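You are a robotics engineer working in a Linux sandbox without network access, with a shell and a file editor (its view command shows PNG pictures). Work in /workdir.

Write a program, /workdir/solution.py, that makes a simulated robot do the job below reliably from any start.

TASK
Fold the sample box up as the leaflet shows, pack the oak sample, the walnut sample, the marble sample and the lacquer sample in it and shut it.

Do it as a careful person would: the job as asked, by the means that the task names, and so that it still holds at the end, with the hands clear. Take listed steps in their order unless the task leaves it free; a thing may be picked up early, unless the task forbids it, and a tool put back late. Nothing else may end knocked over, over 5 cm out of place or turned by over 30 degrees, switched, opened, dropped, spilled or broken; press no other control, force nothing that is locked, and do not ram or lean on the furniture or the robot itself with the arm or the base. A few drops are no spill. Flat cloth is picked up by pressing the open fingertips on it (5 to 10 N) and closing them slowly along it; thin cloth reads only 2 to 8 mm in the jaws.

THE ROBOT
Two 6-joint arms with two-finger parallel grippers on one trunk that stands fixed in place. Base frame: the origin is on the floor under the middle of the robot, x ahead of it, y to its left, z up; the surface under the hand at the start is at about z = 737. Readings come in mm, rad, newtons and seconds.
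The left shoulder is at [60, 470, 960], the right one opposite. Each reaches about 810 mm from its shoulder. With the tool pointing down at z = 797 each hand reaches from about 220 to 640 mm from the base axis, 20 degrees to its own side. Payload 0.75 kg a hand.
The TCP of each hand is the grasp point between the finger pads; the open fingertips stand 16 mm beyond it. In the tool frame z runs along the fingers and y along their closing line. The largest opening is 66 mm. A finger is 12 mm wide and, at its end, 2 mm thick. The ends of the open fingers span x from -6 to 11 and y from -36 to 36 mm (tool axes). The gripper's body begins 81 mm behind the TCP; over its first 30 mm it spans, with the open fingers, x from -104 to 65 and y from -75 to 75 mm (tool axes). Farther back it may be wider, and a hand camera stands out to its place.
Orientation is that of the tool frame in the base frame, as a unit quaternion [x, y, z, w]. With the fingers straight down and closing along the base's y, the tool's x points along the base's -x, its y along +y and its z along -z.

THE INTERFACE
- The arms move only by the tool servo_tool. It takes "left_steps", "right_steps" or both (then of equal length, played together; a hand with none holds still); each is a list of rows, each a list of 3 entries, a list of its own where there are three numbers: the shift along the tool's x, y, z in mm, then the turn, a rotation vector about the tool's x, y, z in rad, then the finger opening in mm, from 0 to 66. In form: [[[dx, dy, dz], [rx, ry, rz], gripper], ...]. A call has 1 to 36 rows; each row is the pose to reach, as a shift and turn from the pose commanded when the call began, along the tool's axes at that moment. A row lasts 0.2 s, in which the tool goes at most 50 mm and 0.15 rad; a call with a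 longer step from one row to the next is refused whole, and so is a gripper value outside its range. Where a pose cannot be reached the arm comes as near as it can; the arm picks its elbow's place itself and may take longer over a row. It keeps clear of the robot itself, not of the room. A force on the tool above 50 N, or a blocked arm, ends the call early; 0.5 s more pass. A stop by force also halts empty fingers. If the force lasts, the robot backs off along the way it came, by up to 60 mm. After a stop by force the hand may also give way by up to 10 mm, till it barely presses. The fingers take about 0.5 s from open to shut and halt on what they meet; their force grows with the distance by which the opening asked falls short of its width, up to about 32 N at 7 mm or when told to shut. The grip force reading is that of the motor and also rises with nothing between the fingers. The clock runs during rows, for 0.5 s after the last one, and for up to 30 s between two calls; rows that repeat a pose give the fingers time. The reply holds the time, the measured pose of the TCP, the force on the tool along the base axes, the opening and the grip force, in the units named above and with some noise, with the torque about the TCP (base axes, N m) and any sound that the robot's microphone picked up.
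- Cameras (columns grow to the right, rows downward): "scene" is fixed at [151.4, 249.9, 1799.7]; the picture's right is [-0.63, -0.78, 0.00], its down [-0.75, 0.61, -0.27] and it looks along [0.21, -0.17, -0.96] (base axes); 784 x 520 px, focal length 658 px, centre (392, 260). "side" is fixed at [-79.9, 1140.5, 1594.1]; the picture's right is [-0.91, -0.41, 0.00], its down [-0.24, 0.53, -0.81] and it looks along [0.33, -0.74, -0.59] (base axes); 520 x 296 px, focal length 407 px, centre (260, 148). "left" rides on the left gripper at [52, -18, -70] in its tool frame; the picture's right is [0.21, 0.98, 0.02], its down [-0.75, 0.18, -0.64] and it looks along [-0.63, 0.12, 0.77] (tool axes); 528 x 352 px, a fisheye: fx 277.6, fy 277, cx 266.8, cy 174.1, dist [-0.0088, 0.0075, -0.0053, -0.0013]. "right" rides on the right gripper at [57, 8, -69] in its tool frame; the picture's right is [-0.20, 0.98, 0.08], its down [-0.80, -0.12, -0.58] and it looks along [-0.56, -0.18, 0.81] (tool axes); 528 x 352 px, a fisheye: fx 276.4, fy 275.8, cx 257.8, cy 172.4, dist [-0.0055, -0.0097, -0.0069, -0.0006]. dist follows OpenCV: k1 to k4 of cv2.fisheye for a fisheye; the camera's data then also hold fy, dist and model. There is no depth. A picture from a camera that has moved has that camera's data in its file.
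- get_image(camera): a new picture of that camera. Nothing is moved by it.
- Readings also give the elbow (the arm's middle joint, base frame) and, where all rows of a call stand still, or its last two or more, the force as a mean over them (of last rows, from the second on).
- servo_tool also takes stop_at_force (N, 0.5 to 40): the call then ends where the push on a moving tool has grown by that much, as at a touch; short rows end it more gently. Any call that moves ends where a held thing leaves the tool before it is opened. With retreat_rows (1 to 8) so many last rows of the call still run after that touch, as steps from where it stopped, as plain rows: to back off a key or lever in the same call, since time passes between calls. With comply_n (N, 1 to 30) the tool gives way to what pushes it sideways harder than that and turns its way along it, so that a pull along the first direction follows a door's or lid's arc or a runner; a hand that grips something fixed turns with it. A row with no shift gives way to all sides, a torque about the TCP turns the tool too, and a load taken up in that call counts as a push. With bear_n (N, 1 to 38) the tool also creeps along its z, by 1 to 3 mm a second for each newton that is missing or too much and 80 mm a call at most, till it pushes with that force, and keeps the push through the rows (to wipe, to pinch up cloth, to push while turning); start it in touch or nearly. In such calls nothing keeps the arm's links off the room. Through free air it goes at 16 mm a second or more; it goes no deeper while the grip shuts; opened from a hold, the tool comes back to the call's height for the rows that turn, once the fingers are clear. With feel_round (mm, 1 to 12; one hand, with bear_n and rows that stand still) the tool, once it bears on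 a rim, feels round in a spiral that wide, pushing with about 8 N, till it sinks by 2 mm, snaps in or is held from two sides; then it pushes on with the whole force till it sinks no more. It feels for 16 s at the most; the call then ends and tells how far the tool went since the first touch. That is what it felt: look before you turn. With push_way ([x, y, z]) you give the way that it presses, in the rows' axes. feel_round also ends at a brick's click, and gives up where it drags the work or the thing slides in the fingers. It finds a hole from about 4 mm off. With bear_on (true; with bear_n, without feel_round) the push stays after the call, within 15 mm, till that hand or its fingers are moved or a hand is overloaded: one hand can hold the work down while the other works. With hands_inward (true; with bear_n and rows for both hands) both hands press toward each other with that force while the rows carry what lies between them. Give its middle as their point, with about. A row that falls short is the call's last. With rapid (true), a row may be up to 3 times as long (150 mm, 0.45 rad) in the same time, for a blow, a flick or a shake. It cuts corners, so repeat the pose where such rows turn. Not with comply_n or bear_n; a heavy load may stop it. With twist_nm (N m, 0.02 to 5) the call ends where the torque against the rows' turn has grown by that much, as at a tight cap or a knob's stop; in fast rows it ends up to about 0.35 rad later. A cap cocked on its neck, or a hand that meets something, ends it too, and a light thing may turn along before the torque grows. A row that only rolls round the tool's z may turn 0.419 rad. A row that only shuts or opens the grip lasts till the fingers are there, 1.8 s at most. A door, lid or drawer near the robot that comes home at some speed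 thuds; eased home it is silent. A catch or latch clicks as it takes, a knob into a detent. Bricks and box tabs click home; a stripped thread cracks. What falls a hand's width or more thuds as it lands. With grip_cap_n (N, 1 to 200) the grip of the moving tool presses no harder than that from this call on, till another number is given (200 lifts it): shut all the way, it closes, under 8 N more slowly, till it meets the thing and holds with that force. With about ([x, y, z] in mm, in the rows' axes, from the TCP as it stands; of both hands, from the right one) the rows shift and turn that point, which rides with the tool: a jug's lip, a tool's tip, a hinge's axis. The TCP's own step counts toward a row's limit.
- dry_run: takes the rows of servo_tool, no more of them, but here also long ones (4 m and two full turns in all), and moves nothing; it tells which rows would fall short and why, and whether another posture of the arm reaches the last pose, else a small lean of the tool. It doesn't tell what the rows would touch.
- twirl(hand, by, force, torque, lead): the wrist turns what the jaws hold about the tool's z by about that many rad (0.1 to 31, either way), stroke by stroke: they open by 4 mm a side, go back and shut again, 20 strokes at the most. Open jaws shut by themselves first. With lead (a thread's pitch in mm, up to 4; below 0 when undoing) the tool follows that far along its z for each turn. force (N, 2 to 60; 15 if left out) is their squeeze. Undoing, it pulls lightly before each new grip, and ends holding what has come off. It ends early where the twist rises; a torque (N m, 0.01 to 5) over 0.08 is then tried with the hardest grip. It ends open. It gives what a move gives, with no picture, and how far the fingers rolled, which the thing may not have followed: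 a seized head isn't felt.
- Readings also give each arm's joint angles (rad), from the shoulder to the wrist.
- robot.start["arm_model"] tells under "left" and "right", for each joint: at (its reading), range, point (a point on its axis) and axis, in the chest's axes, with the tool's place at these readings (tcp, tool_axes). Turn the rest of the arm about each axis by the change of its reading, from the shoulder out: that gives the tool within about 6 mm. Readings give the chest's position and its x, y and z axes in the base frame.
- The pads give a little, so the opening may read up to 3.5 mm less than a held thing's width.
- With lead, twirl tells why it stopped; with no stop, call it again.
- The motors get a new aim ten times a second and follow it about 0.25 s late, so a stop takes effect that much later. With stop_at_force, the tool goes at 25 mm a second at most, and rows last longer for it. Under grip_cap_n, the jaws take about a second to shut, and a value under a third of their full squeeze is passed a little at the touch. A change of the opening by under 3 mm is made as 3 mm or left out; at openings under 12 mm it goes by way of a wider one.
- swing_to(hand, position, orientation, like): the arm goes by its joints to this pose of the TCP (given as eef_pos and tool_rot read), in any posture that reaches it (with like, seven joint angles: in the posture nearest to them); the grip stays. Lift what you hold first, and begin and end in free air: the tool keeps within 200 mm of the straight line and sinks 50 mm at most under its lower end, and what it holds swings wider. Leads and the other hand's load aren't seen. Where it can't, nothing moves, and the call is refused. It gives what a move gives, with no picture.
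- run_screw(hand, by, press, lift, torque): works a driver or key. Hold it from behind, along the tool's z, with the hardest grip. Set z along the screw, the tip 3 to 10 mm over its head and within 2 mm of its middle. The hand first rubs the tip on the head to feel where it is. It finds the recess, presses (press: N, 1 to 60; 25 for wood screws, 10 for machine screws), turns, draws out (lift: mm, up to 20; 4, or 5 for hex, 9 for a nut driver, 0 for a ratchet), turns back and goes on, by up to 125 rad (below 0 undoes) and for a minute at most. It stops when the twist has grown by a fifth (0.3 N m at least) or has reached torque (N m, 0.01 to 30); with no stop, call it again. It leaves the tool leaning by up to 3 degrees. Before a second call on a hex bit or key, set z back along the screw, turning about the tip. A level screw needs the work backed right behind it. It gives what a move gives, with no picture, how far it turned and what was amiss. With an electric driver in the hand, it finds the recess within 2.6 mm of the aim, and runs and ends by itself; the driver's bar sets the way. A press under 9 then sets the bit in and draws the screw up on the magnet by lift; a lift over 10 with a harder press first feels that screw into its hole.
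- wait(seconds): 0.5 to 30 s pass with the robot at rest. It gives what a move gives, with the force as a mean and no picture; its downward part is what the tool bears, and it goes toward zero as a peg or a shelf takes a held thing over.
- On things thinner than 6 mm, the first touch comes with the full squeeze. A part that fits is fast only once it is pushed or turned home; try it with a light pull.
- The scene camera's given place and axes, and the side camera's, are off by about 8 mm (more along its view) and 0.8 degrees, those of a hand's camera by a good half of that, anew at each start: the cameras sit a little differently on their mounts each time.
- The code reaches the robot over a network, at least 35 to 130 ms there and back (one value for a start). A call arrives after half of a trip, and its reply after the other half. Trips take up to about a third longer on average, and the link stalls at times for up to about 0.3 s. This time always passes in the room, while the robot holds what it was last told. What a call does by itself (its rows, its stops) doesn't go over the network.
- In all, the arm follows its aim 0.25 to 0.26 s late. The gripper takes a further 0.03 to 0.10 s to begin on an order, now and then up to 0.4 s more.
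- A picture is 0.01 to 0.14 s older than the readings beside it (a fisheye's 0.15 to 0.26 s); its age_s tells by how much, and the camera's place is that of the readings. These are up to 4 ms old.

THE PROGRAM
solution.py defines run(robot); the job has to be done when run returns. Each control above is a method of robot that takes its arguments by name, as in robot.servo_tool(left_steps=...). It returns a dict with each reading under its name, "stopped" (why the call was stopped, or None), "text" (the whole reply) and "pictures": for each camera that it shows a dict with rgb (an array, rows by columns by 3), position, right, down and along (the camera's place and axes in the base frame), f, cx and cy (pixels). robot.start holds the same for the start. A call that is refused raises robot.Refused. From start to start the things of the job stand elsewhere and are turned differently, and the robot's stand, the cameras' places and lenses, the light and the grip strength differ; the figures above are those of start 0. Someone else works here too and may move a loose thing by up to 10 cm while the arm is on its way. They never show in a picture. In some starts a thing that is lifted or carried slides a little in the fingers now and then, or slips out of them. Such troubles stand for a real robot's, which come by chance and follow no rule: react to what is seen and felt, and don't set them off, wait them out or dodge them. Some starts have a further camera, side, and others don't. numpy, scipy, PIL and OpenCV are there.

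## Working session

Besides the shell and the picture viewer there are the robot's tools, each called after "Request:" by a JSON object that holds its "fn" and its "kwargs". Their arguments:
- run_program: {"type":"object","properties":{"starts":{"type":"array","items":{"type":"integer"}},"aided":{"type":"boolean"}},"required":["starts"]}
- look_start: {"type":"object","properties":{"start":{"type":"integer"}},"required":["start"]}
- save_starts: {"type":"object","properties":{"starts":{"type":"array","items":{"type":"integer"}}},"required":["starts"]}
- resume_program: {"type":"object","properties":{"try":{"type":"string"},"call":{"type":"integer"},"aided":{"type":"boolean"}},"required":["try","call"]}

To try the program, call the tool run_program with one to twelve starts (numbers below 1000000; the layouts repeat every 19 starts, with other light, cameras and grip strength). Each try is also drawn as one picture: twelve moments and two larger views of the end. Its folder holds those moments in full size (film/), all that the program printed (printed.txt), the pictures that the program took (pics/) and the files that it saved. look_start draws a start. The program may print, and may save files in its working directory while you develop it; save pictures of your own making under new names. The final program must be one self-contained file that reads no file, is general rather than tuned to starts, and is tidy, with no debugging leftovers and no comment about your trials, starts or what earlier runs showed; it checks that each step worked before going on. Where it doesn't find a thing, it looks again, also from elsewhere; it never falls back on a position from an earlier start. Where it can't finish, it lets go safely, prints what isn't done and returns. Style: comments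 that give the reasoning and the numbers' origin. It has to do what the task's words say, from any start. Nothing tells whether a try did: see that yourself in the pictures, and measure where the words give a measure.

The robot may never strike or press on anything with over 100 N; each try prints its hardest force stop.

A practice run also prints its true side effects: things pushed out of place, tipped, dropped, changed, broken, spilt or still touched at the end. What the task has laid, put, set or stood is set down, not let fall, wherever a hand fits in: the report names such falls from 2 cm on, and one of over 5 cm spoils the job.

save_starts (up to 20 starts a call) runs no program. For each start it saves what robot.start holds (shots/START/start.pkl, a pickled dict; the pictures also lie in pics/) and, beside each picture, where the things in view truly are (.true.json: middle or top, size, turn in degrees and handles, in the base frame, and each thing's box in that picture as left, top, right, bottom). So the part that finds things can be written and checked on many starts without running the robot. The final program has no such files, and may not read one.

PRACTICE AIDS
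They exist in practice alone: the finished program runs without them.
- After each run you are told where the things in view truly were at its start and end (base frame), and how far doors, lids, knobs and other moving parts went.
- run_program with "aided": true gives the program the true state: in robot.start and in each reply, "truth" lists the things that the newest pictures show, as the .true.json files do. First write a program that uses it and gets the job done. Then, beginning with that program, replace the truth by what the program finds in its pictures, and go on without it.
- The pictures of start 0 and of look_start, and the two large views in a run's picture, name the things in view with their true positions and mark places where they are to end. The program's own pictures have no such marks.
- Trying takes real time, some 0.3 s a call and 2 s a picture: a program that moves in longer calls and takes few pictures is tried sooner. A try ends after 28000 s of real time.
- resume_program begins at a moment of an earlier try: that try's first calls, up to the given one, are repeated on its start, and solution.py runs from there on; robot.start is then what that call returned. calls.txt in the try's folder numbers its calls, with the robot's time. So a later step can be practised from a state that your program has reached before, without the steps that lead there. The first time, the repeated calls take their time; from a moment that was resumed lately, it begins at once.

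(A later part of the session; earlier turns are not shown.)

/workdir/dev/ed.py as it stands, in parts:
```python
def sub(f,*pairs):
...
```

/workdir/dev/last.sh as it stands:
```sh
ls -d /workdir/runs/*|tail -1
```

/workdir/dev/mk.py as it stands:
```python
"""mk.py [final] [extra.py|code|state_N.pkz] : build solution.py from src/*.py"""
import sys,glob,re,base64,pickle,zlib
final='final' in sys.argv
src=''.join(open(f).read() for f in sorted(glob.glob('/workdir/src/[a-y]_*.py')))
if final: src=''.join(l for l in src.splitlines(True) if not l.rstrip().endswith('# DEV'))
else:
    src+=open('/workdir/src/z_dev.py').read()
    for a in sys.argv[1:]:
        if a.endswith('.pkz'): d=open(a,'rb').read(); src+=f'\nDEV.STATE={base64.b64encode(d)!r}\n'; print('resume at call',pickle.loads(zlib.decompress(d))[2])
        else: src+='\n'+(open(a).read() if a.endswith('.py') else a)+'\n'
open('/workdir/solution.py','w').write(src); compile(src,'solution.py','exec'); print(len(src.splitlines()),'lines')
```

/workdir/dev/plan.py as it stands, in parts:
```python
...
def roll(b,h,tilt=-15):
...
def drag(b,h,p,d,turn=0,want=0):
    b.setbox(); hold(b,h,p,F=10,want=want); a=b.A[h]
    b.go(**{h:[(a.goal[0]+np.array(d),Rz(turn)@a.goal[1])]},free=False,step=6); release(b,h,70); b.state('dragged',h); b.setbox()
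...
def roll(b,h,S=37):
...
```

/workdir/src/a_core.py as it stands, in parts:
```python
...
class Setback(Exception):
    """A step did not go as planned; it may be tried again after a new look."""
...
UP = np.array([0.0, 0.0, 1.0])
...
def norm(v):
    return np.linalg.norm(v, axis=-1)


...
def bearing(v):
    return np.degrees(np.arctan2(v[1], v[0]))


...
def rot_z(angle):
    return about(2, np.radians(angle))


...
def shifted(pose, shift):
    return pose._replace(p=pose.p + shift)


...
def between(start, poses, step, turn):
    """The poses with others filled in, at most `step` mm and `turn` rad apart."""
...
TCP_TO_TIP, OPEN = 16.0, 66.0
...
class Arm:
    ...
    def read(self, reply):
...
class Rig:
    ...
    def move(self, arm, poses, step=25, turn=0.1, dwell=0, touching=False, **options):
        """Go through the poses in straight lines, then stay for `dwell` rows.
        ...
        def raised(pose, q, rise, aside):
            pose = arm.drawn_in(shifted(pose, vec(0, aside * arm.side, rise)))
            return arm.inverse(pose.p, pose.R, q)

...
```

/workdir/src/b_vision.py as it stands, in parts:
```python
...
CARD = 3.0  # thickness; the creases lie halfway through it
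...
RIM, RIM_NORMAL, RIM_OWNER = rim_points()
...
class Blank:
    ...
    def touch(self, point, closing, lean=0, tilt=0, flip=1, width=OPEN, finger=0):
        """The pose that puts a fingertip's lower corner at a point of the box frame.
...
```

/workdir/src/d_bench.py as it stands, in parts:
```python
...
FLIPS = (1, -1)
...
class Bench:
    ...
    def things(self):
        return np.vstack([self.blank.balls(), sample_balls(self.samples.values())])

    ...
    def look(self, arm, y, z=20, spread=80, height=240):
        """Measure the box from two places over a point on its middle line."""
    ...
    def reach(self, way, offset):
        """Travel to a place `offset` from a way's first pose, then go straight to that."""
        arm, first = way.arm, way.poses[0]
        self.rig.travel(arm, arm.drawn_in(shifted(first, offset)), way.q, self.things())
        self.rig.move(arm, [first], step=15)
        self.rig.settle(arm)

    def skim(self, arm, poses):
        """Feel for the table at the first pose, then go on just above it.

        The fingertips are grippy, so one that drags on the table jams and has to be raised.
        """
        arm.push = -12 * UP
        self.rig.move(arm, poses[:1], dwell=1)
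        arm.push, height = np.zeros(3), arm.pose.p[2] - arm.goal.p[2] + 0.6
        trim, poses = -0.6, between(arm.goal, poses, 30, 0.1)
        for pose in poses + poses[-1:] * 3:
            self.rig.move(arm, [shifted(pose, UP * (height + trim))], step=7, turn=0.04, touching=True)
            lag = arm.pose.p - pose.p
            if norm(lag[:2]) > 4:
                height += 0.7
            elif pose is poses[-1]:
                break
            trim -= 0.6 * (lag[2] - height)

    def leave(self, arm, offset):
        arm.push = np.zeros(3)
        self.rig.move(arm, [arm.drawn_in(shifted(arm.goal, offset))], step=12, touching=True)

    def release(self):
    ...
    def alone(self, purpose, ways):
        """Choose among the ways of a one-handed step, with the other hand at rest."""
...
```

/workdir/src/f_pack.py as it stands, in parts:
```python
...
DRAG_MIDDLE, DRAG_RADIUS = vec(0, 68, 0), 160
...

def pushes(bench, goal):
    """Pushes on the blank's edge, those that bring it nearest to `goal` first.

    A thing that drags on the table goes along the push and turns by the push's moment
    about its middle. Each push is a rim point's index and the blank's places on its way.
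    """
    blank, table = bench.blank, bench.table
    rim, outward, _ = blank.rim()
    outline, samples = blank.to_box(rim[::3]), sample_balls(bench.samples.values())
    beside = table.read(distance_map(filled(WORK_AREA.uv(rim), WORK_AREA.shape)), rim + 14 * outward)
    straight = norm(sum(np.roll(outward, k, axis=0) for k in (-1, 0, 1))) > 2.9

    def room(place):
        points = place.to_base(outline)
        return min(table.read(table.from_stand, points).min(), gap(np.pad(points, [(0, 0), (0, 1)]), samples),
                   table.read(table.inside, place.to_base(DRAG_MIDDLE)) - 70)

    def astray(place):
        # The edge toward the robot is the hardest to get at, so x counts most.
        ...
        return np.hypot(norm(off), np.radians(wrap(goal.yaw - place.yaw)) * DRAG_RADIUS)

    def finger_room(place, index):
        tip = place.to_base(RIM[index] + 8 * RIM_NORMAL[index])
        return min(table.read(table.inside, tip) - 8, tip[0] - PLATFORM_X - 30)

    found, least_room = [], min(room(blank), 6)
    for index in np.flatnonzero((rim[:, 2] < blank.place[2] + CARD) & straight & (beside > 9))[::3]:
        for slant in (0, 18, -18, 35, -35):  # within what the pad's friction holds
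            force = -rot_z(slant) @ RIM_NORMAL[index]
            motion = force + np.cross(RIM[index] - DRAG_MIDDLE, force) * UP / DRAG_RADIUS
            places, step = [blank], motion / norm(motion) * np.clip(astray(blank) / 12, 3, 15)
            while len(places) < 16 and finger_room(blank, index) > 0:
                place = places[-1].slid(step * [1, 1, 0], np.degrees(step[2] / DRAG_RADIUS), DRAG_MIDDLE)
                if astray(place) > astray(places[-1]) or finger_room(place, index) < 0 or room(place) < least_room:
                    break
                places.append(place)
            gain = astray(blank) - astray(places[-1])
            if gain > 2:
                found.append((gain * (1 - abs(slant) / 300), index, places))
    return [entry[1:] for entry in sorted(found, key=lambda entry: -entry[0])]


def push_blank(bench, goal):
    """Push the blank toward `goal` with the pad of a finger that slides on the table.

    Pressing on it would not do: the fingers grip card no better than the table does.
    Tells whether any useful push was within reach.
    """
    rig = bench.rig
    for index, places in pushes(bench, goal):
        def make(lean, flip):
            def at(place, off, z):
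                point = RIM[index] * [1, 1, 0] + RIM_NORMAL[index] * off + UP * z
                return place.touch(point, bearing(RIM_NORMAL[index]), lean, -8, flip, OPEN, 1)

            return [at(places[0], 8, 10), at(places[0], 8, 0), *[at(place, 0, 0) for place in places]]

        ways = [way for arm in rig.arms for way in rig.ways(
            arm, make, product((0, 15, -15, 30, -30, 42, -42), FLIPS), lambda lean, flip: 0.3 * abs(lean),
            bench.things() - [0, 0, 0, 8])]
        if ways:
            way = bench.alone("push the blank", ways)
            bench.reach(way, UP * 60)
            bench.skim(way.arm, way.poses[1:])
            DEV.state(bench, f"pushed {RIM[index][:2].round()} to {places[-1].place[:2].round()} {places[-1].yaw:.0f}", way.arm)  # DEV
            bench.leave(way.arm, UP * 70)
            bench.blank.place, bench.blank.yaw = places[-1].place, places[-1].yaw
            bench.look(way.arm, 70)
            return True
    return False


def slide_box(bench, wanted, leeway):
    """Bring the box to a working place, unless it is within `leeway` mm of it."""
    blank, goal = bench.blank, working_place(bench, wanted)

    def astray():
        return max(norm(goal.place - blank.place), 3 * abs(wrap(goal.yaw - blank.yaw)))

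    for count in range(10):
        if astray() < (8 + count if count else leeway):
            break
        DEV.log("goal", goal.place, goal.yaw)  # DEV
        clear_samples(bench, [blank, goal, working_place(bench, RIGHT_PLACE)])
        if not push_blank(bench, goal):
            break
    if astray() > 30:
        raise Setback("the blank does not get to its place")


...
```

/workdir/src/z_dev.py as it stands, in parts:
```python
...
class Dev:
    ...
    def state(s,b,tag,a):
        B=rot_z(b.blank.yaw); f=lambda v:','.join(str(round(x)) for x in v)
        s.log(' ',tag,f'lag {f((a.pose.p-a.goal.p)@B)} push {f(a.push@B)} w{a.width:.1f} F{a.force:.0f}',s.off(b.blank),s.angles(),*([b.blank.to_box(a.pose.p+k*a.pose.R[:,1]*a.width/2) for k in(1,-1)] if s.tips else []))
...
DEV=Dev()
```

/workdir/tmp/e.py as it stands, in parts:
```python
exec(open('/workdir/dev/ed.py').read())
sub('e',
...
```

```bash
cd /workdir && sed -n 140,240p src/b_vision.py; grep -E "goal|pushed|SETBACK|plan push|carry" runs/102_start12/log.txt | cut -c1-130 | head -50; python3 tmp/m5.py
```

```text
        "wall top": Panel("front wall", -90, 134.6, mirrored([(88.5, -141.5), (88.5, -134.6)])),
        "inner wall": Panel("wall top", -90, 141.5, mirrored(
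            [(32, -188), (35, -191), (65, -191), (68, -188), (86, -188), (88.5, -141.5)])),
        "back wall": Panel("floor", 90, 86.5, mirrored([(91.5, 86.5), (91.5, 134.5)])),
        "lid": Panel("back wall", 90, 134.5, mirrored([(88.5, 134.5), (88.5, 297)])),
        "flap": Panel("lid", 90, 297, mirrored([(82.3, 297), (70.5, 336.5)])),
    }
    pairs = {
        "side": Panel("floor", 0, 91.5, [(91.5, -83), (139.5, -83), (139.5, 83), (91.5, 83)]),
        "front ear": Panel("side", -90, 83, [(93.5, -143.7), (127, -143.7), (137.5, -123),
                                             (137.5, -83), (93.5, -83)]),
        "back ear": Panel("side", 90, 83, [(93.5, 83), (137.5, 83), (137.5, 120),
                                           (127, 137.7), (93.5, 137.7)]),
        "wing": Panel("lid", 0, 87, [(87, 140), (97, 143), (106, 151), (115, 162),
                                     (127, 182), (127, 275), (87, 290)]),
    }
    for name, (parent, outward, crease, outline) in pairs.items():
        for which in ("right ", "left "):
            panels[which + name] = Panel(which + parent if parent in pairs else parent,
                                         outward, crease, outline)
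            outward, outline = wrap(180 - outward), [(-x, y) for x, y in outline[::-1]]
    return panels


def rim_points():
    """Points about 5 mm apart round every panel, their outward normals, their panels."""
    points, normals, owners = [], [], []
    for index, panel in enumerate(PANELS.values()):
        corners = np.array([(x, y, CARD / 2) for x, y in panel.outline])
        for a, b in zip(corners, np.roll(corners, -1, axis=0)):
            for point in np.linspace(a, b, int(norm(b - a) / 5) + 1, endpoint=False):
                points.append(point)
                normals.append(np.cross(b - a, UP) / norm(b - a) * (norm(point - a) > 0))
                owners.append(index)
    return np.array(points), np.array(normals), np.array(owners)


PANELS = cut_panels()
SIDES = "left side", "right side"
RIM, RIM_NORMAL, RIM_OWNER = rim_points()
# The rim is a cut edge where no other panel lies close beyond it.
RIM_CUT = cdist(RIM + 1e3 * RIM_NORMAL, RIM - 1e3 * RIM_NORMAL).min(axis=1) > 6


class Blank:
    """Where the blank lies and how far each crease is folded."""

    def __init__(self, place, yaw, angles=()):
        self.place, self.yaw = np.array(place, float), yaw
        self.angle = {**dict.fromkeys(PANELS, 0.0), **dict(angles)}

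    def folded(self, angles):
        """A copy with some creases at other angles."""
        return Blank(self.place, self.yaw, {**self.angle, **angles})

    def slid(self, shift, turn, pivot):
        """A copy that has turned about a point of the box frame while that has shifted."""
        return Blank(self.to_base(pivot + rot_z(turn / 2) @ shift - rot_z(turn) @ pivot), self.yaw + turn, self.angle)

    def to_base(self, points):
        return np.asarray(points, float) @ rot_z(self.yaw).T + self.place

    def to_box(self, points):
        return (points - self.place) @ rot_z(self.yaw)

    def frames(self):
        """For each panel the turn and shift from the flat blank to the base frame."""
        frames = {None: (rot_z(self.yaw), self.place)}
        for name, panel in PANELS.items():
            R, shift = frames[panel.parent]
            if self.angle[name]:
                fold = tipped(panel.outward, -self.angle[name])
                crease = vec(*cos_sin(panel.outward) * panel.crease, CARD / 2)
                R, shift = R @ fold, shift + R @ (crease - fold @ crease)
            frames[name] = R, shift
        return frames

    def rim(self):
        """The panels' rim points, their outward normals and the normals of their faces."""
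        frames = self.frames()
        R, shift = (np.array([frames[name][k] for name in PANELS])[RIM_OWNER] for k in (0, 1))
        return (np.einsum("nij,nj->ni", R, RIM) + shift,
                np.einsum("nij,nj->ni", R, RIM_NORMAL), R[:, :, 2])

    def height(self, panel):
        return self.rim()[0][RIM_OWNER == list(PANELS).index(panel), 2].max() - self.place[2]

    def balls(self):
        """Small balls along the edges and across the faces of what stands off the table."""
        rim = self.rim()[0]
        lid = rim[RIM_OWNER == list(PANELS).index("lid")]
        points = np.vstack([rim[::2], (lid[::6] + lid.mean(axis=0)) / 2])
        points = points[points[:, 2] > self.place[2] + 10]
        return np.column_stack([points, np.full(len(points), CARD / 2)])

    def touch(self, point, closing, lean=0, tilt=0, flip=1, width=OPEN, finger=0):
        """The pose that puts a fingertip's lower corner at a point of the box frame.

        `finger` is 1 for the one on the side of the bearing `closing`, -1 for the
        other and 0 for the middle between them.
        """
#48 goal [406.   70.  738.4] 0
#51 plan carry the oak sample right (24, 0, 1, 0) 9 9
#67 plan carry the walnut sample right (36, 0, 1, 0) 21 21
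#70 SETBACK the walnut sample has moved
#77 goal [406.   70.  738.5] 0
#83 plan carry the walnut sample right (36, 0, 1, 0) 21 21
#102 plan carry the marble sample left (-24, -10, -1, 0) 13 13
#118 plan carry the lacquer sample left (12, 0, 1, 0) 41 41
#133 plan push the blank left (0, -1) 48 48
#145   pushed [ -88. -160.] to [349. 298.] 74 lag -1,-1,1 push 0,0,0 w65.9 F12 err -92,-22,1,-27 
#150 goal [406.   70.  738.5] 0
#150 plan push the blank left (-15, 1) 26 26
#170   pushed [133. 127.] to [349. 100.] 61 lag 1,-2,1 push 0,0,0 w65.9 F8 err 193,84,2,5 
#175 goal [406.   70.  738.5] 0
#175 plan push the blank left (-30, -1) 26 26
#185   pushed [ -88. -160.] to [375. 144.] 81 lag -3,-2,8 push 0,0,0 w65.9 F5 err -36,1,2,-10 
#190 goal [406.   70.  738.5] 0
#190 plan push the blank left (30, 1) 21 21
#199   pushed [  87. -174.] to [353.  80.] 54 lag 1,0,1 push 0,0,0 w65.9 F14 err 47,-3,2,16 
#204 goal [406.   70.  738.5] 0
#205 plan push the blank right (-15, -1) 21 21
#212 SETBACK the right arm was stopped: stopped in row 2 (right hand): the force on the tool passed its limit at 57 N (the reading
#221 goal [406.   70.  738.6] 0
#222 plan push the blank right (-15, -1) 19 19
#227 SETBACK the right arm was stopped: stopped in row 2 (right hand): the force on the tool passed its limit at 50 N (the reading
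#236 goal [406.   70.  738.7] 0
#236 plan push the blank left (-30, -1) 22 22
#249   pushed [ -88. -155.] to [363. 103.] 65 lag -3,-3,4 push 0,0,0 w65.9 F6 err -24,6,2,-7 
#254 goal [406.   70.  738.7] 0
#254 plan push the blank left (15, 1) 42 42
#264   pushed [ 138. -110.] to [356.  75.] 55 lag 2,-3,7 push 0,0,0 w65.9 F15 err 16,10,2,7 
#269 goal [406.   70.  738.7] 0
#269 plan push the blank left (-42, -1) 26 26
#277   pushed [ -88. -155.] to [380.  94.] 65 lag -2,-1,1 push 0,0,0 w65.9 F14 err -29,-4,1,-8 
#282 goal [406.   70.  738.7] 0
#282 plan push the blank left (15, 1) 29 29
#291   pushed [ 138. -110.] to [366.  62.] 50 lag 1,0,2 push 0,0,0 w65.9 F16 err 37,1,1,10 
#296 goal [406.   70.  738.7] 0
#296 SETBACK the blank does not get to its place
#301 goal [406.   70.  738.8] 0
#301 SETBACK the blank does not get to its place
#306 goal [406.   70.  738.9] 0
#306 SETBACK the blank does not get to its place
[(array([302., 251.]), 48), (array([406.,  62.]), 4), (array([400., -11.]), 8)]
[(array([319., 122.]), 24), (array([406.,  54.]), 12), (array([392., -35.]), 0)]
[(array([278., 240.]), 42), (array([406.,  70.]), 0), (array([424.,  21.]), 16)]
(168, 264) 5 [  60.   -560.    739.54] [895.   755.   739.54]
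```

View /workdir/tmp/s.png

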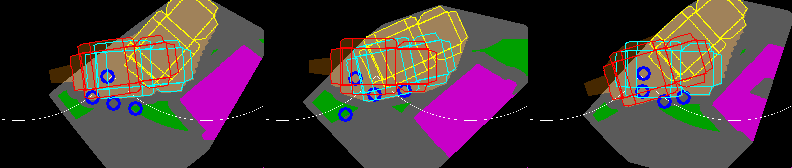

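```bash
cd /workdir && cat dev/tip.py; python3 dev/tip.py 211 218 runs/102_start5; python3 dev/tip.py 205 212 runs/102_start12; python3 dev/tip.py 100 115 runs/102_start5
```

```text
import subprocess
exec(open('/workdir/dev/load.py').read())
R=sys.argv[3] if sys.argv[3:] else subprocess.getoutput('dev/last.sh'); a0,a1=map(int,sys.argv[1:3])
d=np.loadtxt(R+'/joints.txt')
L=[f for f in sorted(glob.glob(R+'/look_*.pkz'))]; f=([x for x in L if int(x[-8:-4])<=a0] or L[:1])[-1]
b,_,true,_=load_look(f); k=true or b.blank
np.set_printoptions(precision=1)
for r in d[(d[:,0]>=a0)&(d[:,0]<=a1)]:
    a=b.rig.left if r[1]>0 else b.rig.right
    g,q,c=(k.to_box(a.forward(x)[0]) for x in(r[4:10],r[10:16],r[16:22]-r[37:43]))
    print(int(r[0]),a.name[0],'goal',g,'is',q-g,'cmd',c-g,'push',r[34:37])
212 l goal [-58.2 305.5  74.7] is [-0.1  0.6  0. ] cmd [0.6 0.6 3.5] push [0. 0. 0.]
213 l goal [-58.2 305.5  14.7] is [-0.9 -1.8  0.6] cmd [-4.8  1.  -5. ] push [0. 0. 0.]
214 l goal [-58.2 305.5  14.7] is [ 0.1  0.1 -0.7] cmd [-3.7  3.5 -5.4] push [0. 0. 0.]
215 l goal [-58.2 305.5   4.7] is [-2.8  1.8 -0.8] cmd [-9.   5.5 -8.8] push [ -0.  -0. -12.]
216 l goal [-58.2 305.5   3.9] is [-2.5  1.6  0.1] cmd [-3.9  3.4 -4.9] push [0. 0. 0.]
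217 l goal [-50.5 303.3   4.2] is [-10.1   3.7  -0.9] cmd [ 1.3  1.2 -3. ] push [0. 0. 0.]
205 l goal [218.  202.4 221.4] is [ 0.2  1.  -0.7] cmd [-0.1  3.5  1.4] push [0. 0. 0.]
206 r goal [ -69.2 -165.2   76.2] is [ 0.8  0.3 -0.4] cmd [ 0.   1.5 -9.3] push [0. 0. 0.]
207 r goal [ -69.2 -165.2   16.1] is [-1.9  1.3  0.6] cmd [ -6.6   1.9 -13.3] push [0. 0. 0.]
208 r goal [ -69.2 -165.2   16.1] is [-0.1 -0.9 -0.5] cmd [ -2.7  -2.4 -10.2] push [0. 0. 0.]
209 r goal [ -69.2 -165.2    6.1] is [-2.6 -0.2 -8. ] cmd [-10.5  -0.  -24.8] push [ -0.  -0. -12.]
210 r goal [ -69.2 -165.2   -1.8] is [-0.1 -0.5  1. ] cmd [-1.6 -1.7 -9.8] push [0. 0. 0.]
211 r goal [ -61.2 -164.9   -2.1] is [-7.6 -1.   0.2] cmd [ -2.5   1.6 -10.2] push [0. 0. 0.]
100 l goal [141.9 216.5  74.6] is [-0.4 -0.9  0.3] cmd [-3.6  3.2 -4.6] push [0. 0. 0.]
101 l goal [141.9 216.5  14.6] is [-1.4  1.8  0.2] cmd [-4.1  4.8 -4.1] push [0. 0. 0.]
102 l goal [141.9 216.5  14.6] is [-0.3 -0.9 -0.6] cmd [ 1.2 -1.6 -2.6] push [0. 0. 0.]
103 l goal [141.9 216.5   4.6] is [ 1.1 -0.2 -0.1] cmd [-1.2  1.4 -4.8] push [ -0.  -0. -12.]
104 l goal [141.9 216.5   4.5] is [ 1.2 -0.5  0.1] cmd [ 1.3 -0.9 -2.3] push [0. 0. 0.]
105 l goal [136.3 210.7   4.8] is [ 1.2 -0.7 -0.2] cmd [ 5.9 -5.2  4.8] push [0. 0. 0.]
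106 l goal [137.4 193.8   5.1] is [1.  0.  0.7] cmd [-0.  -0.1 -2.5] push [0. 0. 0.]
107 l goal [137.6 176.8   4.6] is [ 0.3 -0.8  0.1] cmd [-0.1  0.  -2.7] push [0. 0. 0.]
108 l goal [137.  159.9   4.8] is [0.  0.1 0.1] cmd [-0.1  0.1 -2.9] push [0. 0. 0.]
109 l goal [135.6 142.9   4.9] is [0.7 5.5 0. ] cmd [-0.1  0.1 -3.1] push [0. 0. 0.]
110 l goal [133.4 126.1   6.1] is [0.8 0.2 0.8] cmd [-0.2  0.2 -3.4] push [0. 0. 0.]
111 l goal [130.4 109.4   5.4] is [1.8 0.8 0.2] cmd [-0.2  0.3 -3.6] push [0. 0. 0.]
112 l goal [126.7  92.9   5.5] is [ 1.8 -0.3  0. ] cmd [-0.3  0.4 -3.9] push [0. 0. 0.]
113 l goal [122.1  76.5   5.7] is [1.4 0.  0.4] cmd [-0.3  0.5 -4.2] push [0. 0. 0.]
114 l goal [116.8  60.4   5.5] is [ 1.6 -0.6  0.8] cmd [-0.3  0.6 -4.4] push [0. 0. 0.]
115 l goal [110.7  44.5   5.2] is [ 1.8 -0.6  0.7] cmd [-0.3  0.7 -4.7] push [0. 0. 0.]
```

```bash
cd /workdir && cp -r src tmp/src_ctx11 && cat > tmp/e1.py <<'EOF'
exec(open('/workdir/dev/ed.py').read())
sub('d', ('    def skim(self', '    def leave(self'), '''    def skim(self, arm, poses):
        """Feel for the table at the first pose, then go on just above it.

        The fingertips are grippy, so one that drags on the table jams and has to be raised.
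        """
        arm.push = -12 * UP
        self.rig.move(arm, poses[:1], dwell=1)
        arm.push, height = np.zeros(3), arm.pose.p[2] - arm.goal.p[2] + 0.6
        trim = -0.6
        for pose in between(arm.goal, poses, 12, 0.1):
            for _ in range(5):
                self.rig.move(arm, [shifted(pose, UP * (height + trim))], step=6, turn=0.04, touching=True)
                lag = arm.pose.p - pose.p
                trim -= 0.6 * (lag[2] - height)
                if norm(lag[:2]) < 5:
                    break
                self.rig.move(arm, [shifted(pose, lag * [1, 1, 0] + UP * (height + trim + 4))], touching=True)
                height += 0.3
            else:
                raise Setback("a finger jams on the table")

''')
sub('f', ('def pushes(bench, goal):', '    blank, table = bench.blank, bench.table\n    rim, outward'), '''def pushes(bench, goal):
    """Pushes on the blank's edge, those that bring it nearest to `goal` first.

    A thing that drags on the table goes along the push and turns by the push's moment
    about its middle. If it is also pressed where it is pushed, it goes without turning,
    and the push may slant much more. Each push is a rim point's index, whether it
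    presses, and the blank's places on its way.
    """
''',
'''    straight = norm(sum(np.roll(outward, k, axis=0) for k in (-1, 0, 1))) > 2.9''',
'''    straight = norm(sum(np.roll(outward, k, axis=0) for k in range(-2, 3))) > 4.9''',
('        for slant in (0, 18, -18, 35, -35):', '            places, step = [blank]'), '''        for pressed, slant in [*product([False], (0, 14, -14)), *product([True], range(-60, 61, 15))]:
            motion = -rot_z(slant) @ RIM_NORMAL[index]
            if not pressed:
                motion = motion + np.cross(RIM[index] - DRAG_MIDDLE, motion) * UP / DRAG_RADIUS
''',
'''found.append((gain * (1 - abs(slant) / 300), index, places))''','''found.append((gain * (1 - abs(slant) / 300), index, pressed, places))''',
('def push_blank(bench, goal):', 'def slide_box('), '''def push_blank(bench, goal):
    """Push the blank toward `goal` with a finger's pad; tells whether any useful push was within reach.

    Pressing alone would not do: the fingers may grip card no better than the table does.
    """
    rig = bench.rig
    for index, pressed, places in pushes(bench, goal):
        def make(lean, flip):
            def at(place, off, z):
                edge, outward = RIM[index] * [1, 1, 0] + UP * z, RIM_NORMAL[index]
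                if pressed:  # one tip on the card carries the other 1 mm over the table
                    return place.touch(edge + outward * (off - 22) + UP * CARD, bearing(outward), lean, -5, flip, 22, -1)
                return place.touch(edge + outward * off, bearing(outward), lean, -8, flip, OPEN, 1)

            return [at(places[0], 7, 10), at(places[0], 7, 0), *[at(place, 3 * pressed, 0) for place in places]]

        ways = [way for arm in rig.arms for way in rig.ways(
            arm, make, product((0, 15, -15, 30, -30, 42, -42), FLIPS), lambda lean, flip: 0.3 * abs(lean),
            bench.things() - [0, 0, 0, 8])]
        if ways:
            way = bench.alone("push the blank", ways)
            bench.reach(way, UP * 60)
            (bench.drag if pressed else bench.skim)(way.arm, way.poses[1:])
            DEV.state(bench, f"pushed {pressed} {RIM[index][:2].round()} to {places[-1].place[:2].round()} {places[-1].yaw:.0f}", way.arm)  # DEV
            bench.leave(way.arm, UP * 70)
            bench.blank.place, bench.blank.yaw = places[-1].place, places[-1].yaw
            bench.look(way.arm, 70)
            return True
    return False


''')
sub('d','    def leave(self','''    def drag(self, arm, poses):
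        """Come down on card at the first pose, then go on with a light pressure on it."""
        self.rig.move(arm, poses[:1], step=5, touching=True)
        arm.push = -8 * UP
        self.rig.move(arm, poses[:1])
        height = arm.pose.p[2] - arm.goal.p[2]
        for pose in between(arm.goal, poses[1:], 15, 0.1):
            self.rig.move(arm, [shifted(pose, UP * height)], step=6)
            DEV.state(self, "drag", arm)  # DEV

    def leave(self''')
EOF
cat dev/ed.py; python3 tmp/e1.py; grep -n "def skim" -A45 src/d_bench.py | grep -n "def "; python3 dev/mk.py runs/102_start5/state_1.pkz "DEV.patience=3;DEV.last=1"; ls runs/102_start5/*.pkz | head -30
```

```text
def sub(f,*pairs):
    import glob
    p=glob.glob(f'/workdir/src/{f}_*.py')[0] if len(f)==1 else f; s=open(p).read()
    for a,b in zip(pairs[::2],pairs[1::2]):
        if isinstance(a,tuple):
            i=s.index(a[0]); j=s.index(a[1],i+1) if a[1] else len(s); s=s[:i]+b+s[j:]
        else:
            assert s.count(a)==1,(s.count(a),a); s=s.replace(a,b)
    open(p,'w').write(s)
1:156:    def skim(self, arm, poses):
22:177-    def drag(self, arm, poses):
32:187-    def leave(self, arm, offset):
36:191-    def release(self):
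41:196-    def alone(self, purpose, ways):
resume at call 46
2457 lines
runs/102_start5/look_0120.pkz
runs/102_start5/look_0145.pkz
runs/102_start5/look_0167.pkz
runs/102_start5/look_0191.pkz
runs/102_start5/look_0211.pkz
runs/102_start5/look_0226.pkz
runs/102_start5/look_0242.pkz
runs/102_start5/look_0257.pkz
runs/102_start5/look_0274.pkz
runs/102_start5/sightings.pkz
runs/102_start5/state_0.pkz
runs/102_start5/state_1.pkz
```

Request:
{"fn": "resume_program", "kwargs": {"try": "102_start5", "call": 46, "aided": true}}

```text
start 5: the program ran to its end; ended at 614 s after 326 calls; force stops 0; side effects: none; picture: runs/103_start5/film.png
truly, at the start (base frame, mm): sample box middle [304.0, 249.0, 746.0], turned 48.0 degrees; oak sample middle [579.0, 3.0, 753.0], turned 156.0 degrees; sample box inside top [303.0, 250.0, 748.0], turned 48.0 degrees; walnut sample middle [547.0, -100.0, 753.0], turned -81.0 degrees; marble sample middle [604.0, 117.0, 753.0], turned -145.0 degrees; lacquer sample middle [442.0, -23.0, 753.0], turned 88.0 degrees; sample box left front ear middle [311.0, 88.0, 746.0], turned to -0.0 degrees (shut 90.0, open 0.0); sample box inner wall middle [427.0, 140.0, 746.0], turned to 0.0 degrees (shut 90.0, open 0.0); sample box wall top middle [407.0, 157.0, 746.0], turned to -0.0 degrees (shut 90.0, open 0.0); sample box front wall middle [387.0, 176.0, 746.0], turned to -0.0 degrees (shut 90.0, open 0.0); sample box right side middle [381.0, 336.0, 746.0], turned to 0.0 degrees (shut 90.0, open 0.0); sample box right front ear middle [465.0, 261.0, 746.0], turned to -0.0 degrees (shut 90.0, open 0.0); sample box left side middle [227.0, 163.0, 746.0], turned to 0.0 degrees (shut 90.0, open 0.0); sample box back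 wall middle [221.0, 323.0, 746.0], turned to -0.0 degrees (shut 90.0, open 0.0); sample box right back ear middle [298.0, 409.0, 746.0], turned to 0.0 degrees (shut 90.0, open 0.0); sample box left back ear middle [145.0, 236.0, 746.0], turned to 0.0 degrees (shut 90.0, open 0.0)
truly, at the end (base frame, mm): sample box middle [417.0, 60.0, 746.0], turned 8.0 degrees; oak sample middle [624.0, -70.0, 753.0], turned 126.0 degrees; sample box inside top [416.0, 62.0, 748.0], turned 8.0 degrees; walnut sample middle [553.0, -232.0, 753.0], turned -64.0 degrees; marble sample middle [582.0, 241.0, 753.0], turned -117.0 degrees; lacquer sample middle [617.0, -159.0, 753.0], turned 119.0 degrees; sample box lid flap middle [372.0, 374.0, 746.0], turned to -0.0 degrees (shut 90.0, open 0.0); sample box left lid wing middle [281.0, 262.0, 746.0], turned to -0.0 degrees (shut 90.0, open 0.0); sample box lid middle [386.0, 274.0, 746.0], turned to 0.0 degrees (shut 90.0, open 0.0); leaflet middle [499.0, 562.0, 877.0], turned -47.0 degrees; sample box right lid wing middle [490.0, 292.0, 746.0], turned to -0.0 degrees (shut 90.0, open 0.0); sample box left back ear middle [287.0, 153.0, 746.0], turned to 0.0 degrees (shut 90.0, open 0.0); sample box back wall middle [401.0, 170.0, 746.0], turned to 0.0 degrees (shut 90.0, open 0.0); sample box right back ear middle [515.0, 185.0, 746.0], turned to 0.0 degrees (shut 90.0, open 0.0); sample box left front ear middle [318.0, -67.0, 746.0], turned to 0.0 degrees (shut 90.0, open 0.0); sample box inner wall middle [440.0, -103.0, 746.0], turned to -0.0 degrees (shut 90.0, open 0.0)
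truly, parts that move: sample box left front ear turns from 90 (shut) to 0 (open) degrees: -0 at the start, -0 to -0 on the way, 0 at the end; sample box inner wall turns from 90 (shut) to 0 (open) degrees: 0 at the start, 0 to 0 on the way, -0 at the end; sample box wall top turns from 90 (shut) to 0 (open) degrees: -0 at the start, -0 to 0.1 on the way, 0.1 at the end; sample box front wall turns from 90 (shut) to 0 (open) degrees: -0 at the start, -0 to -0 on the way, 0 at the end; sample box right side turns from 90 (shut) to 0 (open) degrees: 0 at the start, 0 to 0 on the way, 0 at the end; sample box right front ear turns from 90 (shut) to 0 (open) degrees: -0 at the start, -0 to 0.1 on the way, 0.1 at the end; sample box left side turns from 90 (shut) to 0 (open) degrees: 0 at the start, 0 to 0 on the way, 0 at the end; sample box back wall turns from 90 (shut) to 0 (open) degrees: -0 at the start, -0 to 0.1 on the way, 0 at the end
```

```bash
cd /workdir && grep -E "pushed|SETBACK|plan push|carry|look|drag" runs/103_start5/log.txt | cut -c1-130 | head -70
```

```text
#48 plan carry the walnut sample right (24, 0, 1, 0) 43 43
#66 plan carry the lacquer sample right (24, 0, 1, 0) 35 35
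#82 plan carry the oak sample right (36, -10, 1, 0) 7 7
#86 SETBACK no hand reaches to take the oak sample
#93   look 1.00 [303. 250.] 48 err -1,3,1,0 
#96 plan carry the oak sample right (36, -10, 1, 0) 8 8
#113 plan push the blank left (30, -1) 22 22
#121   drag lag -5,-2,0 push 0,0,-8 w21.6 F19 err -1,3,1,0 
#122   drag lag -3,0,0 push 0,0,-8 w21.8 F15 err -12,8,1,-2 
#123   drag lag -4,1,0 push 0,0,-8 w21.8 F16 err -21,16,1,-3 
#124   drag lag -4,1,0 push 0,0,-8 w21.8 F15 err -31,23,1,-4 
#125   drag lag -3,1,0 push 0,0,-8 w21.8 F16 err -40,31,1,-6 
#126   drag lag -4,1,0 push 0,0,-8 w21.8 F16 err -49,38,1,-7 
#127   drag lag -4,0,0 push 0,0,-8 w21.8 F17 err -58,46,1,-8 
#128   drag lag -4,1,0 push 0,0,-8 w21.8 F18 err -68,55,1,-9 
#128   pushed True [-140.  -29.] to [408. 256.] 48 lag -4,1,0 push 0,0,-8 w21.8 F18 err -68,55,1,-9 
#133   look 1.00 [387. 268.] 58 err 0,4,1,0 
#135 plan carry the marble sample left (36, 0, 1, 0) 18 18
#150 plan push the blank left (0, 1) 9 9
#156   drag lag 2,1,0 push 0,0,-8 w21.6 F11 err 3,2,1,1 
#157   drag lag 2,2,0 push 0,0,-8 w21.7 F16 err 5,6,1,1 
#158   drag lag 3,2,0 push 0,0,-8 w21.7 F16 err 8,12,1,1 
#159   drag lag 3,1,0 push 0,0,-8 w21.7 F17 err 11,19,1,1 
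#160   drag lag 3,1,0 push 0,0,-8 w21.7 F17 err 15,25,1,1 
#161   drag lag 3,1,0 push 0,0,-8 w21.6 F16 err 18,32,1,2 
#162   drag lag 3,1,0 push 0,0,-8 w21.7 F17 err 21,38,1,2 
#163   drag lag 4,1,0 push 0,0,-8 w21.7 F17 err 25,43,1,2 
#164   drag lag 3,1,0 push 0,0,-8 w21.6 F17 err 28,50,1,2 
#165   drag lag 4,1,0 push 0,0,-8 w21.7 F18 err 31,56,1,2 
#166   drag lag 3,0,0 push 0,0,-8 w21.6 F17 err 35,63,1,2 
#166   pushed True [140. -68.] to [421. 202.] 58 lag 3,0,0 push 0,0,-8 w21.6 F17 err 35,63,1,2 
#171   look 1.00 [418. 206.] 56 err 0,3,1,0 
#171 plan push the blank left (30, 1) 24 24
#190   pushed False [  87. -169.] to [386. 163.] 38 lag 2,-3,4 push 0,0,0 w66.0 F14 err 56,-7,1,16 
#195   look 0.99 [377. 165.] 40 err 0,3,1,0 
#195 plan push the blank left (0, 1) 29 29
#221 SETBACK a finger jams on the table
#228   look 0.96 [414. 128.] 34 err -1,3,1,0 
#230 plan carry the marble sample left (36, -10, 1, 0) 13 13
#245 plan push the blank left (0, -1) 23 23
#263   pushed False [ 51. 336.] to [431.  93.] 24 lag 0,0,0 push 0,0,0 w65.6 F7 err 9,44,1,8 
#268   look 1.00 [430.  88.] 26 err -1,3,1,0 
#268 plan push the blank left (42, 1) 16 16
#282   pushed False [ 138. -110.] to [413.  77.] 20 lag 4,0,2 push 0,0,0 w65.6 F18 err 18,2,1,5 
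#287   look 0.76 [410.  79.] 21 err -1,2,1,0 
#287 plan push the blank left (0, 1) 47 47
#303   pushed False [ 51. 336.] to [417.  47.] 12 lag 1,-1,0 push 0,0,0 w65.6 F8 err 8,38,1,8 
#308   look 1.00 [414.  43.] 13 err -1,2,1,0 
#308 plan push the blank left (42, -1) 3 3
#317   pushed False [-127.  241.] to [417.  45.] 10 lag 1,-1,0 push 0,0,0 w65.6 F9 err -6,3,1,3 
#322   look 1.00 [419.  44.] 10 err -1,3,1,0 
#323 plan push the blank right (0, -1) 48 48
#335   pushed False [ -12. -188.] to [408.  61.] 7 lag 2,-1,1 push 0,0,0 w65.8 F15 err 2,-16,1,2 
#340   look 0.93 [412.  61.] 8 err -2,1,1,0 
```

```bash
cd /workdir && python3 dev/tip.py 198 221 runs/103_start5 | cut -c1-90; python3 dev/tip.py 174 190 runs/103_start5 | cut -c1-90
```

```text
198 l goal [105.3 258.7  14.8] is [-0.4 -1.5 -0.6] cmd [ 0.4 -1.9 -2.8] push [0. 0. 0.]
199 l goal [105.3 258.7  14.8] is [-0.3  0.5 -0. ] cmd [-0.4  1.4  2.6] push [0. 0. 0.]
200 l goal [105.3 258.7   4.8] is [-2.1  3.1 -0.8] cmd [-6.2  7.2 -6.6] push [ -0.  -0. -1
201 l goal [105.3 258.7   4. ] is [-2.  3. -0.] cmd [-3.5  4.5 -4.1] push [0. 0. 0.]
202 l goal [102.8 252.2   4.4] is [ 0.8  9.2 -0.6] cmd [-0.5 -0.5 -2.5] push [0. 0. 0.]
203 l goal [103.6 261.4   8.8] is [ 0.7  0.5 -0.2] cmd [-0.2  1.   2.6] push [0. 0. 0.]
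204 l goal [102.8 252.2   5.1] is [ 1.4 -0.5  0. ] cmd [ 0.7 -1.2 -2.5] push [0. 0. 0.]
205 l goal [106.  243.3   5. ] is [-2.2  6.9 -0.8] cmd [-0.5 -0.4 -2.7] push [0. 0. 0.]
206 l goal [103.8 250.2   9.4] is [-0.2  0.5 -0.9] cmd [-0.1  1.   2.8] push [0. 0. 0.]
207 l goal [106.  243.3   5.7] is [-0.1 -0.2  1.3] cmd [ 0.6 -1.3 -2.6] push [0. 0. 0.]
208 l goal [109.1 234.4   4.6] is [ 1.7 -1.1  2.8] cmd [-0.7 -0.3 -2.9] push [0. 0. 0.]
209 l goal [111.8 225.3   3.3] is [ 2.5 -1.5  3.9] cmd [-0.7 -0.2 -3. ] push [0. 0. 0.]
210 l goal [114.6 216.2   2.1] is [ 2.9 -1.3  5.2] cmd [-0.8 -0.2 -3.2] push [0. 0. 0.]
211 l goal [116.9 207.1   0.8] is [ 4.  -1.9  6.7] cmd [-0.9 -0.1 -3.4] push [0. 0. 0.]
212 l goal [119.2 197.9  -0.6] is [ 4.7 -2.2  8.3] cmd [-1.  -0.  -3.5] push [0. 0. 0.]
213 l goal [123.9 195.7   1.9] is [ 1.7 -2.6  5.5] cmd [ 0.4  0.9 -3.6] push [0. 0. 0.]
214 l goal [119.2 197.9  -1.8] is [ 6.5 -4.8  9. ] cmd [-4.5  4.4 -5.5] push [0. 0. 0.]
215 l goal [125.8 193.1   1.2] is [ 1.1 -1.   6.1] cmd [ 0.4  0.9 -3.7] push [0. 0. 0.]
216 l goal [119.2 197.9  -2.5] is [ 8.1 -6.   9.8] cmd [-4.5  4.4 -5.5] push [0. 0. 0.]
217 l goal [127.4 191.9   0.6] is [ 2.  -2.5  6.6] cmd [ 0.3  0.9 -3.7] push [0. 0. 0.]
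218 l goal [119.2 197.9  -3.1] is [ 9.1 -8.1 11. ] cmd [ 0.  -1.   3.9] push [0. 0. 0.]
219 l goal [128.3 189.8  -0.1] is [ 1.8 -1.8  7.5] cmd [ 0.3  1.  -3.8] push [0. 0. 0.]
220 l goal [119.2 197.9  -3.8] is [10.2 -9.5 12. ] cmd [ 0.  -1.   3.9] push [0. 0. 0.]
221 l goal [129.4 188.4  -0.9] is [ 2.5 -3.1  8.1] cmd [ 0.3  1.  -3.8] push [0. 0. 0.]
174 l goal [  60.5 -170.2   17.6] is [ 0.5  0.2 -1.3] cmd [-2.1 -3.5 13.4] push [0. 0. 0.]
175 l goal [  60.5 -170.2   17.6] is [ 0.2 -0.5  0.6] cmd [-2.1 -3.4 14. ] push [0. 0. 0.]
176 l goal [  60.5 -170.2    7.6] is [-1.5  0.9  1.7] cmd [ -4.7  11.5 -28.1] push [ -0.  
177 l goal [  60.5 -170.2    9.4] is [-2.1 -1.5  2.7] cmd [-2.1 -7.2 18.3] push [0. 0. 0.]
178 l goal [  53.5 -169.8    8.1] is [-1.6 -2.1  2.8] cmd [-2.2 -3.4 13.6] push [0. 0. 0.]
179 l goal [  44.4 -171.3    7.5] is [-0.6 -2.8  2.6] cmd [-3.7  1.6 -9.1] push [0. 0. 0.]
180 l goal [  35.4 -172.8    7.4] is [-1.  -2.3  2.9] cmd [-3.7  1.6 -9.1] push [0. 0. 0.]
181 l goal [  26.3 -174.4    7.2] is [-0.9 -2.6  2.9] cmd [-3.6  1.7 -9.1] push [0. 0. 0.]
182 l goal [  17.1 -175.2    7.1] is [ 0.1 -3.1  2.8] cmd [-3.6  1.8 -9.2] push [0. 0. 0.]
183 l goal [   8.  -176.     7.1] is [-1.  -2.8  3.2] cmd [-3.6  1.8 -9.2] push [0. 0. 0.]
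184 l goal [  -1.2 -176.9    6.9] is [-1.4 -2.5  3.1] cmd [-3.6  1.9 -9.3] push [0. 0. 0.]
185 l goal [ -10.4 -177.     6.9] is [-1.3 -2.6  3.9] cmd [-3.6  2.  -9.3] push [0. 0. 0.]
186 l goal [ -19.6 -177.1    6.4] is [ 0.1 -2.4  3.8] cmd [-3.6  2.  -9.3] push [0. 0. 0.]
187 l goal [ -28.8 -177.2    6.2] is [ 1.1 -2.8  3.7] cmd [-3.5  2.1 -9.3] push [0. 0. 0.]
188 l goal [ -37.9 -176.5    6.2] is [-0.7 -2.6  4. ] cmd [-3.5  2.1 -9.3] push [0. 0. 0.]
189 l goal [ -47.1 -175.9    6.1] is [ 3.3 -3.1  3.9] cmd [-3.5  2.2 -9.3] push [0. 0. 0.]
190 l goal [ -56.3 -175.3    6.1] is [ 2.3 -2.8  3.9] cmd [-3.5  2.3 -9.3] push [0. 0. 0.]
```

```bash
cd /workdir && cat dev/kin3.py; sed -n 1,60p dev/kin.py | cut -c1-220
```

```text
exec(open('/workdir/dev/kin.py').read().split('for a in sys.argv[1:]')[0])
C=carry
def carry(b,name,goal,ways):
    s=b.samples[name]; w=max(ways,key=lambda w:b.rig.merit(w,w.margin)); LL.append(f"{name[0]}{s.p[0]:.0f},{s.p[1]:.0f}>{goal.p[0]:.0f},{goal.p[1]:.0f} {w.arm.name[0].upper()}{w.option[0]}m{w.margin:.0f}"); C(b,name,goal,ways)
TT=pickle.load(open('/workdir/tmp/tables.pkl','rb'))
for a in sys.argv[1:]:
    LL=[]; F=sorted(glob.glob(f'/workdir/runs/*_start{a}/state_1.pkz'))
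    if F and F[-1]>'/workdir/runs/07': b=thaw(pickle.loads(zlib.decompress(open(F[-1],'rb').read()))[0],{})
    elif int(a) in TT:
        b=Bench(Fake(int(a))); b.table,b.blank,F=TT[int(a)]; b.samples=name_samples(F,list(SAMPLE_COLOURS)); b.rig.obstacles=b.table.obstacles; b.rig.table_z=b.table.z
        for arm in b.rig.arms: b.rest(arm)
    else: continue
    PAT='xxx'; go(b,a); print('  ',' | '.join(LL))
"""kinematic dry run: kin.py [-v] state files or layouts"""
exec(open('/workdir/dev/load.py').read())
import io
def send(s,arm,rows,longest,options):
    arm.command=rows[-1][0]; arm.reading=arm.goal_q-arm.offset; arm.width=rows[-1][1] or 50; DEV.t+=.2*len(rows)+.7; DEV.n+=1; s.clicks=2
Arm.grip=Arm.force=0; Rig.send=send; Rig.pin_command=lambda s,a:None; Rig.wait=lambda s,t:setattr(DEV,'t',DEV.t+t)
Bench.picture=lambda s,a=None:None; Dev.state0=Dev.state; Bench.measure=lambda s,v:None; Bench.survey=lambda s,x:None; Dev.state=Dev.sample=Dev.save=lambda *a:None
Dev.state=lambda s,b,tag,a: s.log(tag) if tag.startswith("pushed") else None
def respot(*a): return 0
def track(*a): return 1
Dev.before=Dev.after=Dev.moved=lambda *a:None
def check_packed(*a): pass
def go(b,tag):
    DEV.f=io.StringIO(); DEV.n=DEV.t=0; t0=time.time(); res='ok'
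    for i,(what,place,step,*args) in list(enumerate(STEPS))[1:]:
        DEV.step(b,i,what)
        try: place and slide_box(b,place,25); step(b,*args)
        except (Setback,GiveUp) as e: res=f'FAIL {i} {what}: {e}'; open(f'/workdir/tmp/fail_{tag[-2:]}.pkz','wb').write(zlib.compress(pickle.dumps([freeze(b)]))); break
        if what=='fold the flap': b.blank.angle['back wall']=38
    L=DEV.f.getvalue().splitlines(); print('##',tag,res,f't={DEV.t:.0f} n={DEV.n} cpu={time.time()-t0:.0f}')
    for l in L:
        if '-v' in sys.argv or re.search(PAT,l): print('  ',l)
PAT=([a[2:] for a in sys.argv if a[:2]=='-g']+['goal|tight|draw'])[0]
for a in sys.argv[1:]:
    if a[0]=='-': continue
    if a.isdigit():
        b=Bench(Fake(int(a))); b.table,b.blank,F=pickle.load(open('/workdir/tmp/tables.pkl','rb'))[int(a)]; b.samples=name_samples(F,list(SAMPLE_COLOURS)); b.rig.obstacles=b.table.obstacles; b.rig.table_z=b.table.z
        for arm in b.rig.arms: b.rest(arm)
    else: b=thaw(pickle.loads(zlib.decompress(open(a,'rb').read()))[0],{})
    go(b,a)
```

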